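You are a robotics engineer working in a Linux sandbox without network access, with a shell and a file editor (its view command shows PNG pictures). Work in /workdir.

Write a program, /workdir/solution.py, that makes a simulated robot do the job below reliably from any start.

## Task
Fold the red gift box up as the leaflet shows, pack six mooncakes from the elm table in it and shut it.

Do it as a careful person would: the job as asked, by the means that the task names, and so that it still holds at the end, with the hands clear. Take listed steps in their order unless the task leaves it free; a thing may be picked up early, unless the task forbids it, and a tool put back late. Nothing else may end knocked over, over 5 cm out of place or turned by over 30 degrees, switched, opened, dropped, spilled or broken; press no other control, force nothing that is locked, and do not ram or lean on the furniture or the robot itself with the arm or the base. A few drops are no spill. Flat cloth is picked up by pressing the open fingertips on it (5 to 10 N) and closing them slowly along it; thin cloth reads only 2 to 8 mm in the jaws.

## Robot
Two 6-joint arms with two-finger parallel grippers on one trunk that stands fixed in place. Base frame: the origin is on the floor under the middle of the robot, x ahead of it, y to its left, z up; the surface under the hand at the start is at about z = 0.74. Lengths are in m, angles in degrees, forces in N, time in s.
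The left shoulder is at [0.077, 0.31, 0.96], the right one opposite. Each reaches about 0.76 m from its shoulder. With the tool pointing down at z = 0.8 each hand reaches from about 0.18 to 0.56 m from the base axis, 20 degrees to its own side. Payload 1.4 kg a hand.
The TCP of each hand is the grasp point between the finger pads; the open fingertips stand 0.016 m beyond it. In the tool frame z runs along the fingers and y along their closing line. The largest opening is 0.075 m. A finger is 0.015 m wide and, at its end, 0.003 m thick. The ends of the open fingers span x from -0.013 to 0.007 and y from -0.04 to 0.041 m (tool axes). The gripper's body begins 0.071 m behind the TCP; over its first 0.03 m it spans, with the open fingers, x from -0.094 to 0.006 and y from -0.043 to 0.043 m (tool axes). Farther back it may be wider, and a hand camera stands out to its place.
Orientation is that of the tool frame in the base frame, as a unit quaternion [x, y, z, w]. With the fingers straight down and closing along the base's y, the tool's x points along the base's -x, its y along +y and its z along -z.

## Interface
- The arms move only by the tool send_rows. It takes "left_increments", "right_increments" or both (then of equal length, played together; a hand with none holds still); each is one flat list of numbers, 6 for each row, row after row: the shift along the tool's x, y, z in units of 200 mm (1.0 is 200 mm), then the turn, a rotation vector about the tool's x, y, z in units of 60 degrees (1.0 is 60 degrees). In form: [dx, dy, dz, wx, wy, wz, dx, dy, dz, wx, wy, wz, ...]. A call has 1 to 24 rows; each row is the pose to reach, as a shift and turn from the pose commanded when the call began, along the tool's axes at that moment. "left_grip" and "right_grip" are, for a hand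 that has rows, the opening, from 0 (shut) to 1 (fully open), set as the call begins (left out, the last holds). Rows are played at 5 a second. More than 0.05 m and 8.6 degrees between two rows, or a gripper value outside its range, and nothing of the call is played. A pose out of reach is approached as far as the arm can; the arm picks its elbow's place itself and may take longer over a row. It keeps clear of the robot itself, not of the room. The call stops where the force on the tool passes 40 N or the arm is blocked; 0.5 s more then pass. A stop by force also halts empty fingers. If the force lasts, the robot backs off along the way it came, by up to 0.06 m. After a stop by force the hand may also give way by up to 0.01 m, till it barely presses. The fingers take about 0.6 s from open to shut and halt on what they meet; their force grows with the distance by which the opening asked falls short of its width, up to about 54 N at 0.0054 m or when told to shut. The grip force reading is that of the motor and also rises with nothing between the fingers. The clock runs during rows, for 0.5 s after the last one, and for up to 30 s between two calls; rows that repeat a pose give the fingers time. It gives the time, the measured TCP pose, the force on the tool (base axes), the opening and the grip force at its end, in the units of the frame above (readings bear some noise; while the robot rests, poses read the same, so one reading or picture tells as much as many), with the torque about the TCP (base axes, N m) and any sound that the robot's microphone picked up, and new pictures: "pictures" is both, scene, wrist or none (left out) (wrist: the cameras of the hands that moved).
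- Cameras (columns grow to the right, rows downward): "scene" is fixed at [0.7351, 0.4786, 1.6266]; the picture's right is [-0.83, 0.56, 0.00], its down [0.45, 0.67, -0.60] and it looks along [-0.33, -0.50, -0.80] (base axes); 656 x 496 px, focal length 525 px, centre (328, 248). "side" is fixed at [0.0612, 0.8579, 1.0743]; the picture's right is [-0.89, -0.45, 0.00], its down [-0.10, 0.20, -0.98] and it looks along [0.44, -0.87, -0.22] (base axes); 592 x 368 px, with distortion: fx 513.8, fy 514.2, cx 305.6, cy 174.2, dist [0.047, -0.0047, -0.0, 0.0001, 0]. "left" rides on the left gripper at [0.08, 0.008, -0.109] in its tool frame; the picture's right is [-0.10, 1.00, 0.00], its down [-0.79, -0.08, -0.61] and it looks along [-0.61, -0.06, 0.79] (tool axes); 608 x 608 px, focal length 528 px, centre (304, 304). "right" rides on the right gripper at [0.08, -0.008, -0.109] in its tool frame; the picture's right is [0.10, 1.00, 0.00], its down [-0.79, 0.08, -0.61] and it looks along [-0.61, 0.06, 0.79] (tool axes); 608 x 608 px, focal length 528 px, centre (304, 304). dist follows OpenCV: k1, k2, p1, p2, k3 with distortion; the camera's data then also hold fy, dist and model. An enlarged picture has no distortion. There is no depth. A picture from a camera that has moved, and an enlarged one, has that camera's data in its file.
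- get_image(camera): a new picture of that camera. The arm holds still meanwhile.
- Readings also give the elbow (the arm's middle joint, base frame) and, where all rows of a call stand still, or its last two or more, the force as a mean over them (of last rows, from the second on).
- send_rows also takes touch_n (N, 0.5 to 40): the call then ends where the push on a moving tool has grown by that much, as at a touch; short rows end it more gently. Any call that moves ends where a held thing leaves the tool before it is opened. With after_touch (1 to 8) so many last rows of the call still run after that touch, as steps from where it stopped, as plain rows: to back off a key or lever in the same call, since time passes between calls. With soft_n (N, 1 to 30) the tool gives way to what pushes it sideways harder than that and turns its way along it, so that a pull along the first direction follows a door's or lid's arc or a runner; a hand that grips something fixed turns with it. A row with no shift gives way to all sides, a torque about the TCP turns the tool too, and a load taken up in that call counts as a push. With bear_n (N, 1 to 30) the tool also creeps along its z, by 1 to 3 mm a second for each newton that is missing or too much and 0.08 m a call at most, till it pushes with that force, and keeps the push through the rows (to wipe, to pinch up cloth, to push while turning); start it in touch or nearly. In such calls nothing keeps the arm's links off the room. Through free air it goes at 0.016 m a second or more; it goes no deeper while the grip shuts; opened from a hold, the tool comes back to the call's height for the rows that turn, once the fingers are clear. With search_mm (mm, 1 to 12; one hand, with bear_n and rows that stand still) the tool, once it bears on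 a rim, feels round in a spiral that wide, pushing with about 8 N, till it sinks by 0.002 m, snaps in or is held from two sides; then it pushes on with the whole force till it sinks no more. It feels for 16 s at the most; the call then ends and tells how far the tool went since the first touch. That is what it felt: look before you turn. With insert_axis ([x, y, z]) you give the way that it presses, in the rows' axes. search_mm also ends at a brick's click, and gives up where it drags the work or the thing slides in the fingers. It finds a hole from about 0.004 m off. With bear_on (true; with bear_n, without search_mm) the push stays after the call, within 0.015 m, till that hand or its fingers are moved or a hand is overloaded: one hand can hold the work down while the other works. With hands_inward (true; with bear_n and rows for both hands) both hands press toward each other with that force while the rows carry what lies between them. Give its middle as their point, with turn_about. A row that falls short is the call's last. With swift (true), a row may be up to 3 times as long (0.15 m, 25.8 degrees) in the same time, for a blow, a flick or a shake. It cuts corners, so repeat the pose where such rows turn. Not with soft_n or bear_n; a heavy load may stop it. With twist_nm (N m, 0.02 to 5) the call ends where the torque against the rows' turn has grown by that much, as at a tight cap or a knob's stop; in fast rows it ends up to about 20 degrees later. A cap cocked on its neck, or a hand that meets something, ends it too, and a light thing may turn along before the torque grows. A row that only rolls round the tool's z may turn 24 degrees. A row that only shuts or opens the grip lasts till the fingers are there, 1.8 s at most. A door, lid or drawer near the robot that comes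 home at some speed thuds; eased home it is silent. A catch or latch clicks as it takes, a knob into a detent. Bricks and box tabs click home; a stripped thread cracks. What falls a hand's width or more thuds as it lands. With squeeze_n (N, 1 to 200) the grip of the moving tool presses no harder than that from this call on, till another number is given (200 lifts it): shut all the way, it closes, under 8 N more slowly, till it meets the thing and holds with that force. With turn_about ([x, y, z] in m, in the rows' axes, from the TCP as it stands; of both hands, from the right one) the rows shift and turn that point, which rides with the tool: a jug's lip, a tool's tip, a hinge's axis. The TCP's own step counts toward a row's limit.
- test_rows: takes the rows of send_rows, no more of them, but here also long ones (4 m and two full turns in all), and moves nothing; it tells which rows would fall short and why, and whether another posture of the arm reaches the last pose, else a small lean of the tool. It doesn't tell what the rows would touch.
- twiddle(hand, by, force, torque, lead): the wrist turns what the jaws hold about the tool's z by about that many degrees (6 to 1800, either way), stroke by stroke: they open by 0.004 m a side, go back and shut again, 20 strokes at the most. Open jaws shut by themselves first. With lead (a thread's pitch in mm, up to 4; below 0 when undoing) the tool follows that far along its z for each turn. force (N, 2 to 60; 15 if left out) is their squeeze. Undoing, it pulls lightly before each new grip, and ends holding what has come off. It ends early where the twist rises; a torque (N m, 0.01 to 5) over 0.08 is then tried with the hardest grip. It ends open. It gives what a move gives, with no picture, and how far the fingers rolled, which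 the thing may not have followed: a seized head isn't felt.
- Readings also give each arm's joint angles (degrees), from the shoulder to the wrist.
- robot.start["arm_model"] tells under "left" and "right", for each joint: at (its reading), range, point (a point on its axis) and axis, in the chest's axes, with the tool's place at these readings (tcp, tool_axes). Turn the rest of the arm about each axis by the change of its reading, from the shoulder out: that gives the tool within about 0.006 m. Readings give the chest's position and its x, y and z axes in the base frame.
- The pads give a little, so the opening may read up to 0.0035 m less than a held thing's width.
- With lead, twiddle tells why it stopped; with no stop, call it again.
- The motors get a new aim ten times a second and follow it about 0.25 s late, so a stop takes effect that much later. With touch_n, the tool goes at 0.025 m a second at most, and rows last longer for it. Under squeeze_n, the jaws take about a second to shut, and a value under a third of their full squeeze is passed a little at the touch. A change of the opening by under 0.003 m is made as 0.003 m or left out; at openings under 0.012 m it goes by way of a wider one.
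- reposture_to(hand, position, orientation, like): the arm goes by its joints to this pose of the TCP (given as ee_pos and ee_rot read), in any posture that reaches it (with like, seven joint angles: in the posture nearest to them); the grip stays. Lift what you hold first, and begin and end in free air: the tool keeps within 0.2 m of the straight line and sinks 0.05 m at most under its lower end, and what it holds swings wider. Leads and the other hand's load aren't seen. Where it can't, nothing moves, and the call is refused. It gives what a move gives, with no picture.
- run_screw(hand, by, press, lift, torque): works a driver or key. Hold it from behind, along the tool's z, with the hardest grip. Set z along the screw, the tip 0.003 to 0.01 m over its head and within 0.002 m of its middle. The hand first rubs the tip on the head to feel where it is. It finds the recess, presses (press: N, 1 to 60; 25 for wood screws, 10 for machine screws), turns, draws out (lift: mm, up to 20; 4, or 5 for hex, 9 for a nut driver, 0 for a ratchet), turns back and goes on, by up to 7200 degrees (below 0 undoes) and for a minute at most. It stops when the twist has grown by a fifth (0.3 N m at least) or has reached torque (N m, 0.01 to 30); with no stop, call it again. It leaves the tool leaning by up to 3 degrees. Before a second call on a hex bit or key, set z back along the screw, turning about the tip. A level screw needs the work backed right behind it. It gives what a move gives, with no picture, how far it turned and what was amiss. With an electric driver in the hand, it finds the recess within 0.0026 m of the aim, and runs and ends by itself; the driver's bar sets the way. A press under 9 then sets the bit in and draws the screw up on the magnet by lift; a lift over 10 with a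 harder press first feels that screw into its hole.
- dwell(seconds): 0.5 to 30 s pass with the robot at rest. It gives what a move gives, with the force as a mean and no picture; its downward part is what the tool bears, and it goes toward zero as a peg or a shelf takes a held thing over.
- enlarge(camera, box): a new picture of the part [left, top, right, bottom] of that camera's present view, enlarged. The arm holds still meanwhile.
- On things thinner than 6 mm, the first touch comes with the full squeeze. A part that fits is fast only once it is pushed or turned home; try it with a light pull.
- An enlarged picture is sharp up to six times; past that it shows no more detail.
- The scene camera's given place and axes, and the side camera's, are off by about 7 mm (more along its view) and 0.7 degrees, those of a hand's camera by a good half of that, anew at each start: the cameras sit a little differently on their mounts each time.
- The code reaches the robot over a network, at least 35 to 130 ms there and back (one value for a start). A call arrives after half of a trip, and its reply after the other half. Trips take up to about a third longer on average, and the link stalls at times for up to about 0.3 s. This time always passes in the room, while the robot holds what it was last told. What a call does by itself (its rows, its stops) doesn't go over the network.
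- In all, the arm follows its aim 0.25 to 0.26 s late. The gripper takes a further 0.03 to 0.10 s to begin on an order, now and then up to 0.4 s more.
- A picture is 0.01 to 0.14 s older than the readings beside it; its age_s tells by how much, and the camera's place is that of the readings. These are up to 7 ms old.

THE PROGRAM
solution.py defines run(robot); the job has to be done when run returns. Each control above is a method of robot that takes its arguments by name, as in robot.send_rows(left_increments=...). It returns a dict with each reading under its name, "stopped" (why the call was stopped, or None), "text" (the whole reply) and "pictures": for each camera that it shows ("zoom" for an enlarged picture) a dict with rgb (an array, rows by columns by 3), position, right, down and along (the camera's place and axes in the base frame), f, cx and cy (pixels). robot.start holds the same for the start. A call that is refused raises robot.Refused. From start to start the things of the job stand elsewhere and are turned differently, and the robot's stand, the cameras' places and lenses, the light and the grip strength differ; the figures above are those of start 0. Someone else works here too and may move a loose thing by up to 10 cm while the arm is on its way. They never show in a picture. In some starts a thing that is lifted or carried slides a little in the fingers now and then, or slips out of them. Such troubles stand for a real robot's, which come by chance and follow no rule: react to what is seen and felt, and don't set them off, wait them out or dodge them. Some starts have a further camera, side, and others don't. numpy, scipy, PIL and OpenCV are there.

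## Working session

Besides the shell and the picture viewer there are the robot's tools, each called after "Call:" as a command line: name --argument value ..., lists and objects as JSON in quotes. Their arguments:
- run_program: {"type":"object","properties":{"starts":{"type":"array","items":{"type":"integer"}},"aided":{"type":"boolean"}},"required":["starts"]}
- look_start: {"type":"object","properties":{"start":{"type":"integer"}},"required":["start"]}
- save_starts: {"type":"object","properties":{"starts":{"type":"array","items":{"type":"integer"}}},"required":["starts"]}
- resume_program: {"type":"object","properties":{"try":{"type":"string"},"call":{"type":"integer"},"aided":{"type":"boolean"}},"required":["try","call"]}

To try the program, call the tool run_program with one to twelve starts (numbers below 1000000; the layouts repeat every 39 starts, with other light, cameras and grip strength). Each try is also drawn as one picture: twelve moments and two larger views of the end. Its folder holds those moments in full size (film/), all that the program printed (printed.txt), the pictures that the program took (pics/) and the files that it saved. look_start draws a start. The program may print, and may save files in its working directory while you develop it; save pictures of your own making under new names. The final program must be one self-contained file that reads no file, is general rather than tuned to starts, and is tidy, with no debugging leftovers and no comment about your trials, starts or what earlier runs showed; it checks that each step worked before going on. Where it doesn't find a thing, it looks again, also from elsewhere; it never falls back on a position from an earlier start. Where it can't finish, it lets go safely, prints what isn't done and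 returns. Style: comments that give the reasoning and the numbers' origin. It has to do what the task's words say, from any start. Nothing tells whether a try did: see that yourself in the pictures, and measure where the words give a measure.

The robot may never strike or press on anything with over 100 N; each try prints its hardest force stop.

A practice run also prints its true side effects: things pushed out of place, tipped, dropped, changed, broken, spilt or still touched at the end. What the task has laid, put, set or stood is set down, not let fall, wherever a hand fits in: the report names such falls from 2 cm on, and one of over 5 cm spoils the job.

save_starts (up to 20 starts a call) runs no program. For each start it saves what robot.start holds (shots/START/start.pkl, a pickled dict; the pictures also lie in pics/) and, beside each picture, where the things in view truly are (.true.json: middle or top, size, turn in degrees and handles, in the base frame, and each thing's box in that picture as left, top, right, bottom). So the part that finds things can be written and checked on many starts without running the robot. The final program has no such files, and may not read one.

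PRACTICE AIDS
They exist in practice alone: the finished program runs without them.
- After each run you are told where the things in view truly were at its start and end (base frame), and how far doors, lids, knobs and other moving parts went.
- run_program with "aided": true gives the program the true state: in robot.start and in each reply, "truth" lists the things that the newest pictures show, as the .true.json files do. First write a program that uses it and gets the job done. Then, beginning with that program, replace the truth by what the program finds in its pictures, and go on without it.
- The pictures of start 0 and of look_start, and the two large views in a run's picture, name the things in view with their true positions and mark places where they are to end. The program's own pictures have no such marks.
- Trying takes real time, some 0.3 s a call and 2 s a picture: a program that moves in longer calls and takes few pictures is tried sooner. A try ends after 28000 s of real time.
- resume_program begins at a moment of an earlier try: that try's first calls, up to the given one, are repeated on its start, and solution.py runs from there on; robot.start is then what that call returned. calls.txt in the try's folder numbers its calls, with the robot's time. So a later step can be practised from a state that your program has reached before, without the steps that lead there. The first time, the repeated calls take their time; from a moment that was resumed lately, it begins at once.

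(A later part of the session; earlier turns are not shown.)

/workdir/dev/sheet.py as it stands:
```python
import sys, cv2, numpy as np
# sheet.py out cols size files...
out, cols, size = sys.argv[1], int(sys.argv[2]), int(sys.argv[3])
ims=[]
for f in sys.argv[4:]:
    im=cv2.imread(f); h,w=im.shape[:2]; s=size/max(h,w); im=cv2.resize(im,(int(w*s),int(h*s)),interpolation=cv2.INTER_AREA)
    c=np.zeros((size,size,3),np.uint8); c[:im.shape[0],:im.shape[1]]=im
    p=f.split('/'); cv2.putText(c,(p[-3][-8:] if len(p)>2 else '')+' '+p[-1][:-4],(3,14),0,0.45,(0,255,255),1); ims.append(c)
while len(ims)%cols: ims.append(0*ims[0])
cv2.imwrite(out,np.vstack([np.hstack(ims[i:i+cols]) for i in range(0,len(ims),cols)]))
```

View /workdir/view/a.png

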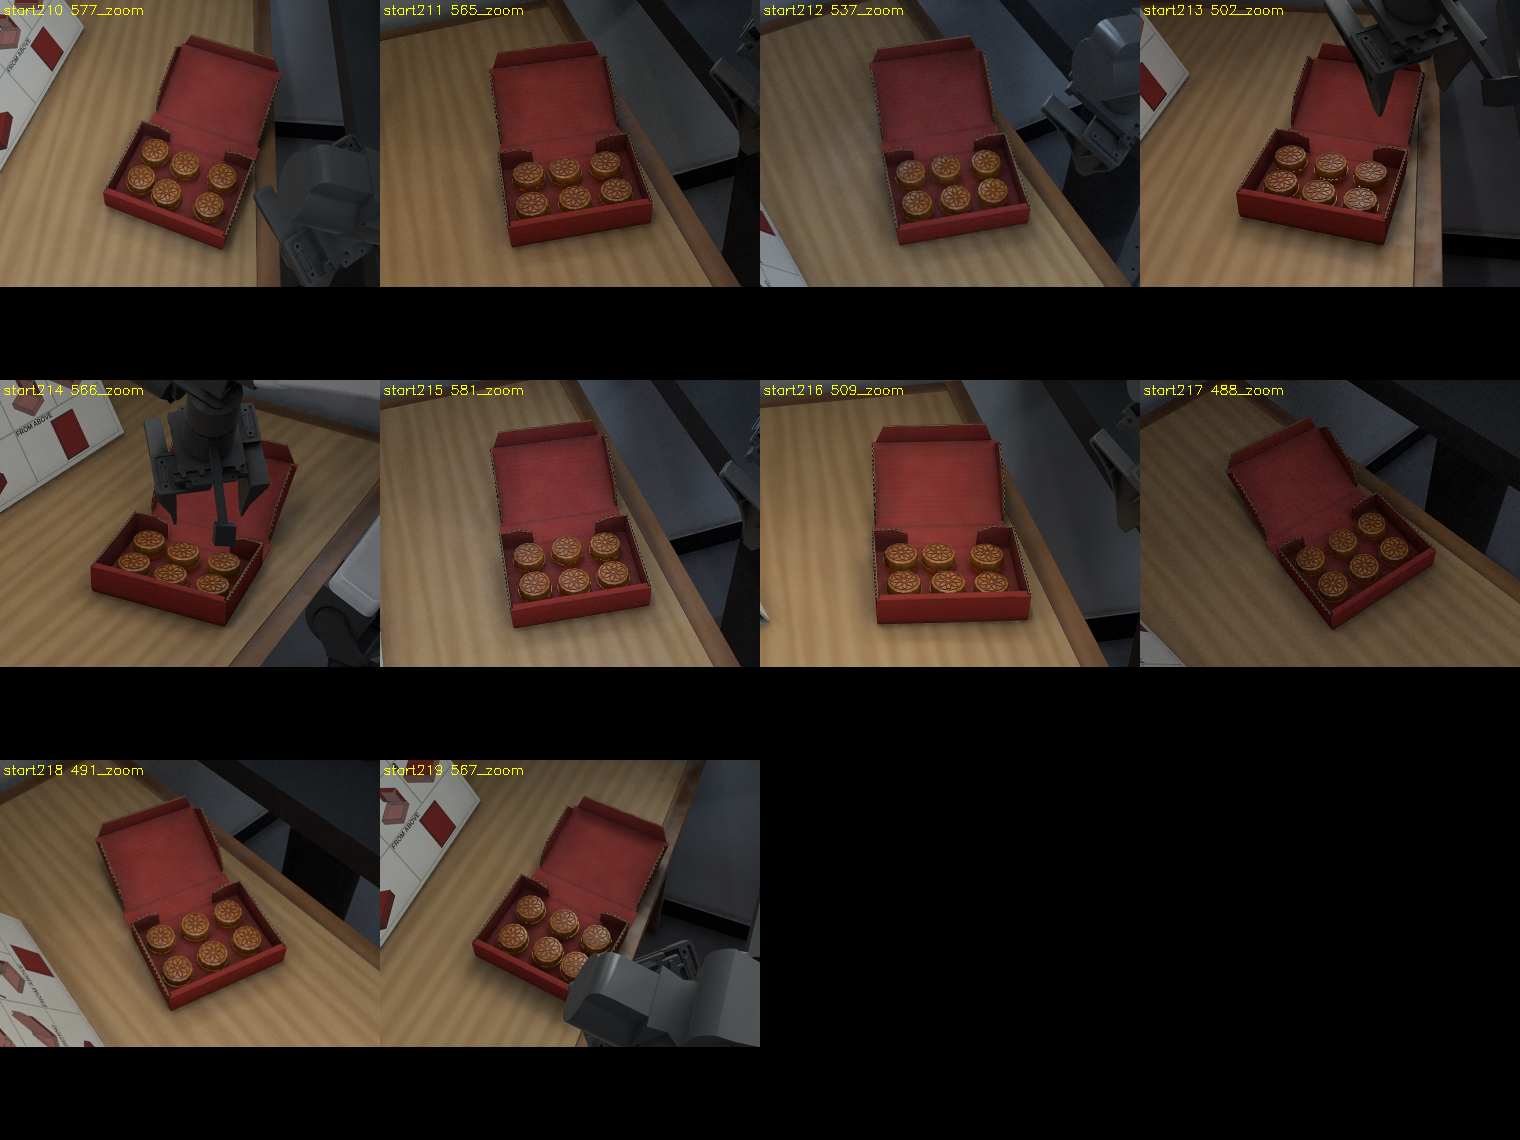

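View /workdir/view/b.png

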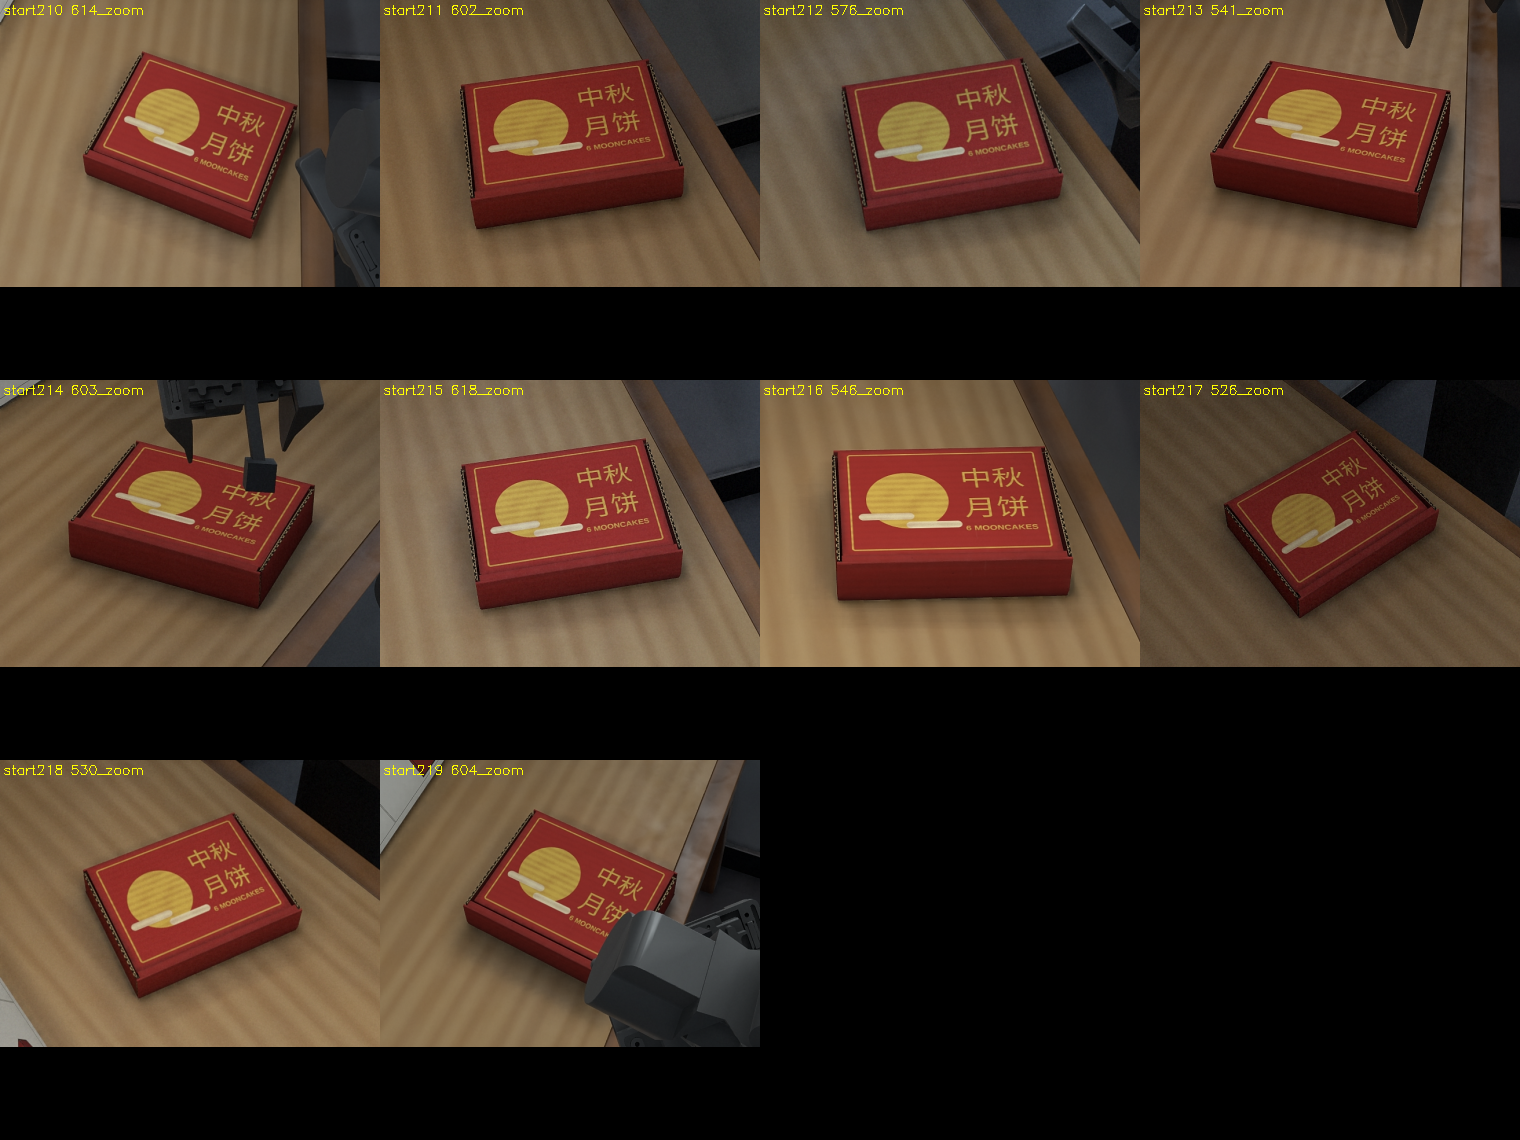

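```bash
cd /workdir; ls runs/134_start210; head -3 runs/134_start210/calls.txt; grep -n -i "stop\|force" runs/134_start210/calls.txt | head; sed -n '/^class RollFront/,/^class LiftLid/p' src/6_steps.py; ls runs/134_start210/pics/*.png | sort -V | xargs -n1 basename | awk -F_ '$1>190 && $1<330' | tr '\n' ' '
```

```text
calls.txt
film
film.png
pics
printed.txt
solution.py
1 3.3 s send_rows
2 3.4 s get_image
3 3.5 s get_image
class RollFront(Task):
    """The outer finger pushes the front wall upright; the other rides on the inner wall and rolls it down.

    While the inner wall slopes by less than some 55 degrees, its edge would stick to the pad, so the
    jaws narrow before the fingertip has slid past it. From 62 degrees on the tabs scrape over the floor
    and lever the rim up. Higher up, the pad's friction would stop that, so the jaws shut low.
    """

    sides = ("left",)
    grid = [SLANTS[:5], FLIPS]
    # The outer fingertip, the way to the other, the push, and the creases as they then are.
    STAGES = (((162, 65), (27, 36), (0, 0), ()), ((162, 11), (27, 36), (0, 0), ()), ((140, 11), (27, 36), (0, 0), ()),
              ((120, 17), (27, 36), (1, 0), (36, 68, 4)), ((97, 21), (27, 36), (2, 0), (50, 70, 4)),
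              ((85, 24), (27, 36), (5, 0), (70, 65, 4)), ((76, 26), (27, 36), (6, 0), (90, 60, 3)),
              ((76, 26), (32, 27), (6, -1), (90, 75, 4)), ((76, 25), (33, 17), (6, -3), (90, 92, 8)),
              ((76, 23), (33, 9), (6, -4), (90, 96, 25)), ((76, 19), (30.6, 5), (5, -5), (90, 97, 35)),
              ((76, 16), (27.7, 3), (4, -5), (90, 97, 45)), ((76, 6), (28, 0), (3, -5), (90, 97, 55)),
              ((76, 6), (24, 0), (2, -3), (90, 92, 66)), ((76, 6), (19, 0), (1, -2), (90, 82, 86)),
              ((77, 6), (13, 0), (0, -1), (90, 70, 108)))

    def __init__(self, cell):
        super().__init__(cell)
        self.helper = Hold(cell, (0.04, 0.058), 16, (0, 15, 30, 42))

    def keys(self, slant, flip):
        keys = [beak("front", *stage[:3], slant, flip, zip(FRONT, stage[3])) for stage in self.STAGES]
        return keys + [keys[-1].but(0.02 * Z, force=-21 * Z)]

    def cost(self, slant, flip):
        return abs(slant) / 200

    def do(self, way, aid):
        cell, side, (*keys, top), extra = self.cell, way.side, self.approach(way, aid), 0
        cell.do(side, *keys[1:3])
        cell.do(side, *keys[3:7], pace=CREEP, hold=2)
        for key in keys[7:]:
            for go in range(6):
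                cell.do(side, key.but(force=key.force - extra * Z), pace=CREEP, hold=1, grip=key.width if go else None)
                # An ear that stands proud holds the roof up, and with it the hand; that takes more push.
                high, wide = cell.tip(side)[2, 3] - key.T[2, 3], cell.hands[side].width - key.width
                extra = np.clip(extra + 500 * (high - 0.002), 0, 17)
                if go and high < 0.004 and wide < 0.002:
                    break
                if go > 1 and wide > 0.004 and key.width < 0.026:
                    raise Trouble("the inner wall has jammed")
        cell.belief.expect({**LOCKED, "rim": 72, "inner": 106})
        for squeeze in (17, 28, 13, 34):
            if cell.clicks < 2:
                self.lock(side, keys[-1], top, squeeze)
        cell.let_go(side, top)
        self.helper.release(aid)
        if cell.clicks < 2:
            raise Trouble("the tabs haven't clicked")

    def lock(self, side, low, top, squeeze):
        """Squeezed flat, the inner wall has its tabs over their slots; a push from higher up drags them in.

        For that the outer pad has to slide, so this second squeeze is light. On so stiff a wall the jaws
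        overshoot a force that is asked, so they are told an opening: each millimetre less gives 10 N.
        """
        cell, hand, free = self.cell, self.cell.hands[side], {"grip": 0.014, "squeeze_n": FULL_SQUEEZE, "hold": 3}
        cell.do(side, low, pace=SLOW, hold=1)
        cell.do(side, low, grip=0, squeeze_n=squeeze, hold=12)
        opening = Clamp.THICKNESS - 0.0014
        for here in (low, top.slack(), top.slack()):
            cell.do(side, here, **free)
            if cell.clicks >= 2:
                return
            cell.do(side, top.slack(), pace=SLOW, hold=1)
            cell.do(side, top.slack(), grip=opening, hold=5)
            if hand.squeeze < 16 and hand.width < Clamp.THICKNESS + 0.00015:
                break
            opening += 0.0003 if hand.squeeze >= 16 else -0.0003
        for force in (6, 12, 18, 23):
            if cell.clicks < 2 and cell.tip(side)[2, 3] > 0.009:
                cell.do(side, top.but(force=-force * Z), pace=(0.004, 3, 3), hold=3)
        # Opened while it still pushes, the hand would hit the floor.
        here = Key(cell.tip(side))
        cell.do(side, here, hold=1)
        cell.do(side, here, **free)


class LiftLid(Task):
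192_zoom.png 193_left.png 194_right.png 196_right.png 198_left.png 226_zoom.png 227_left.png 228_right.png 230_right.png 232_left.png 268_zoom.png 269_left.png 270_right.png 273_right.png 275_left.png 313_zoom.png 314_left.png 315_right.png 317_left.png 325_zoom.png 326_left.png 327_right.png 329_left.png 
```

View /workdir/runs/134_start210/film.png

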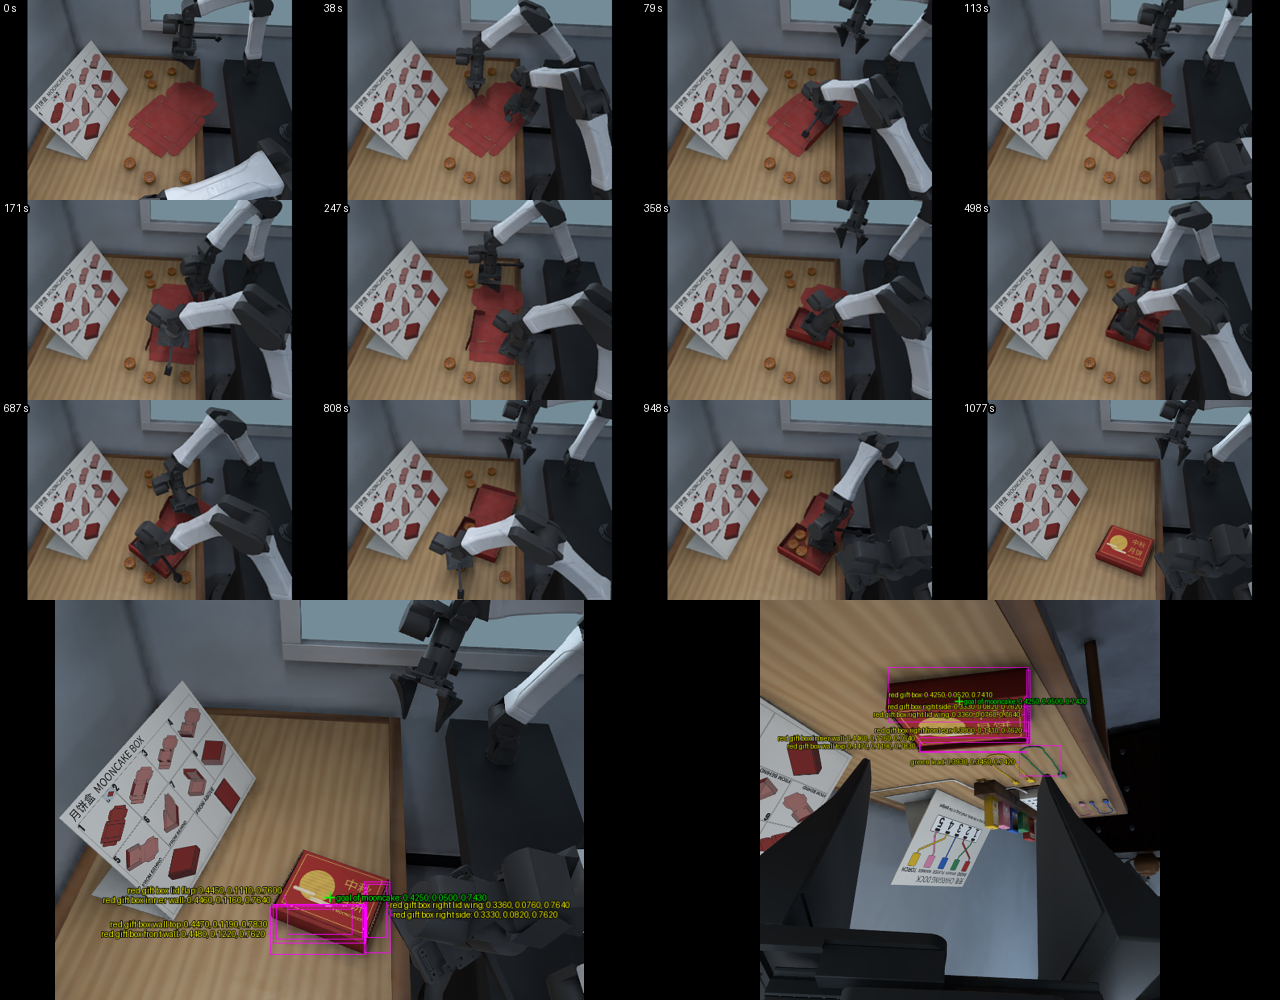

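```bash
cd /workdir; P=runs/134_start210/pics; python3 dev/sheet.py view/a.png 3 400 $P/226_zoom.png $P/230_right.png $P/232_left.png $P/268_zoom.png $P/270_right.png $P/313_zoom.png; sed -n '/^class Hold/,/^class /p' src/6_steps.py | head -50; sed -n '205,255p' runs/134_start210/calls.txt | awk '{printf "%s:%s:%s ", $1,$2,substr($4,1,4)}'
```

```text
class Hold(Task):
    """Both open fingertips bear on card that still lies flat."""

    def __init__(self, cell, places, force, tilts=(0, 15, 30)):
        super().__init__(cell)
        self.grid, self.force = [places, tilts, AZIMUTHS, (0, 180)], force

    def keys(self, y, *lean):
        key = pressing([0, y, CARD], *lean, 0.06, self.force, touch=("floor",) + FRONT + LID)
        return [key.slack(0.07 * Z), key]

    def cost(self, y, tilt, azimuth, roll):
        return tilt / 300 + (tilt == 0 and roll > 0)

    def take_hold(self, way):
        self.cell.land(way.side, self.keys(*way.how)[1])

    def release(self, way):
        above, key = self.keys(*way.how)
        self.cell.do(way.side, key.slack(), above)

    def leave(self, way, rival):
        self.release(way)
        self.cell.travel({way.side: self.cell.lookouts(way.side, rival.swept)[0]})


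class Pin(Hold):
205:410.1:send 206:411.1:send 207:412.5:send 208:413.7:send 209:414.6:send 210:415.6:send 211:416.8:send 212:418.1:send 213:419.7:send 214:420.5:send 215:421.7:send 216:422.9:send 217:424.1:send 218:425.2:send 219:426.4:send 220:428.1:send 221:429.1:send 222:430.1:send 223:431.1:send 224:432.1:send 225:433.2:send 226:434.5:send 227:435.9:send 228:437.3:send 229:438.5:send 230:439.9:send 231:443.3:send 232:443.4:enla 233:443.5:get_ 234:443.6:get_ 235:447.8:send 236:447.8:get_ 237:451.7:send 238:451.8:get_ 239:453.5:send 240:457.9:send 241:459.7:send 242:460.6:send 243:462.4:send 244:463.6:send 245:465.2:send 246:466.2:send 247:467.6:send 248:468.6:send 249:469.8:send 250:471.2:send 251:472.6:send 252:473.6:send 253:474.8:send 254:475.8:send 255:477.0:send 
```

View /workdir/view/a.png

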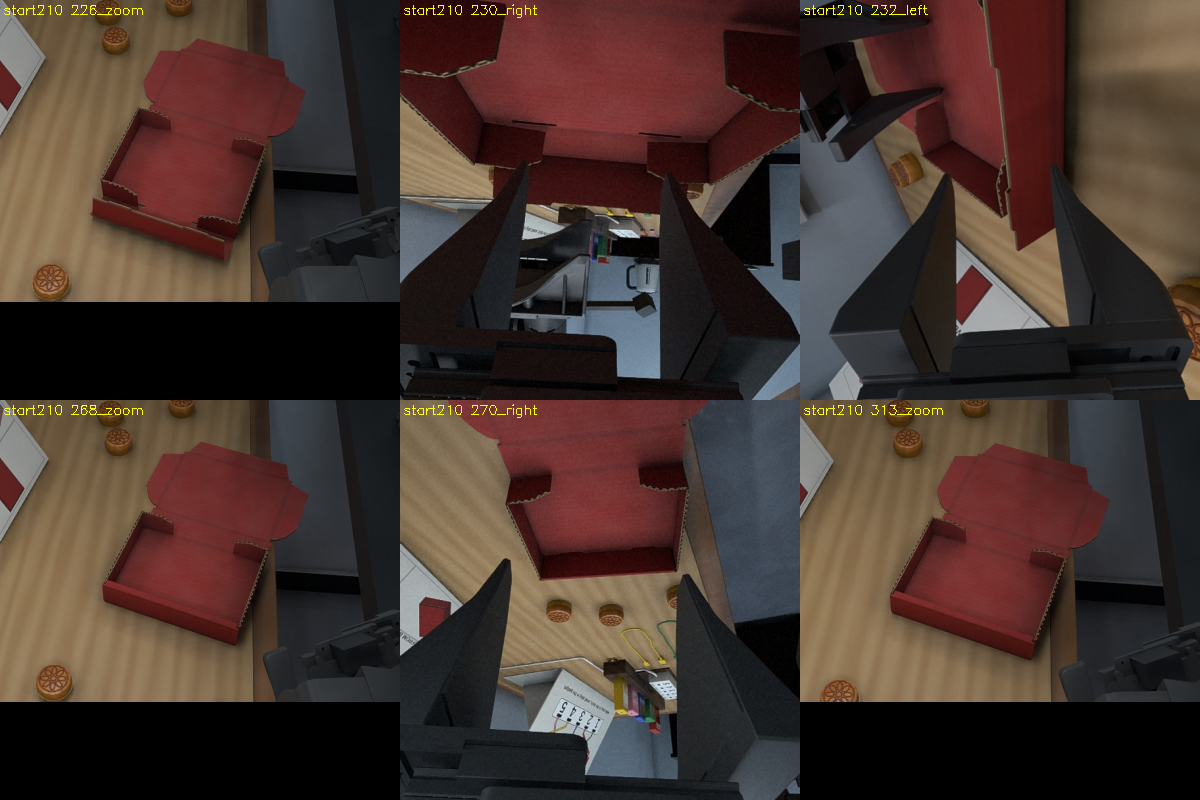

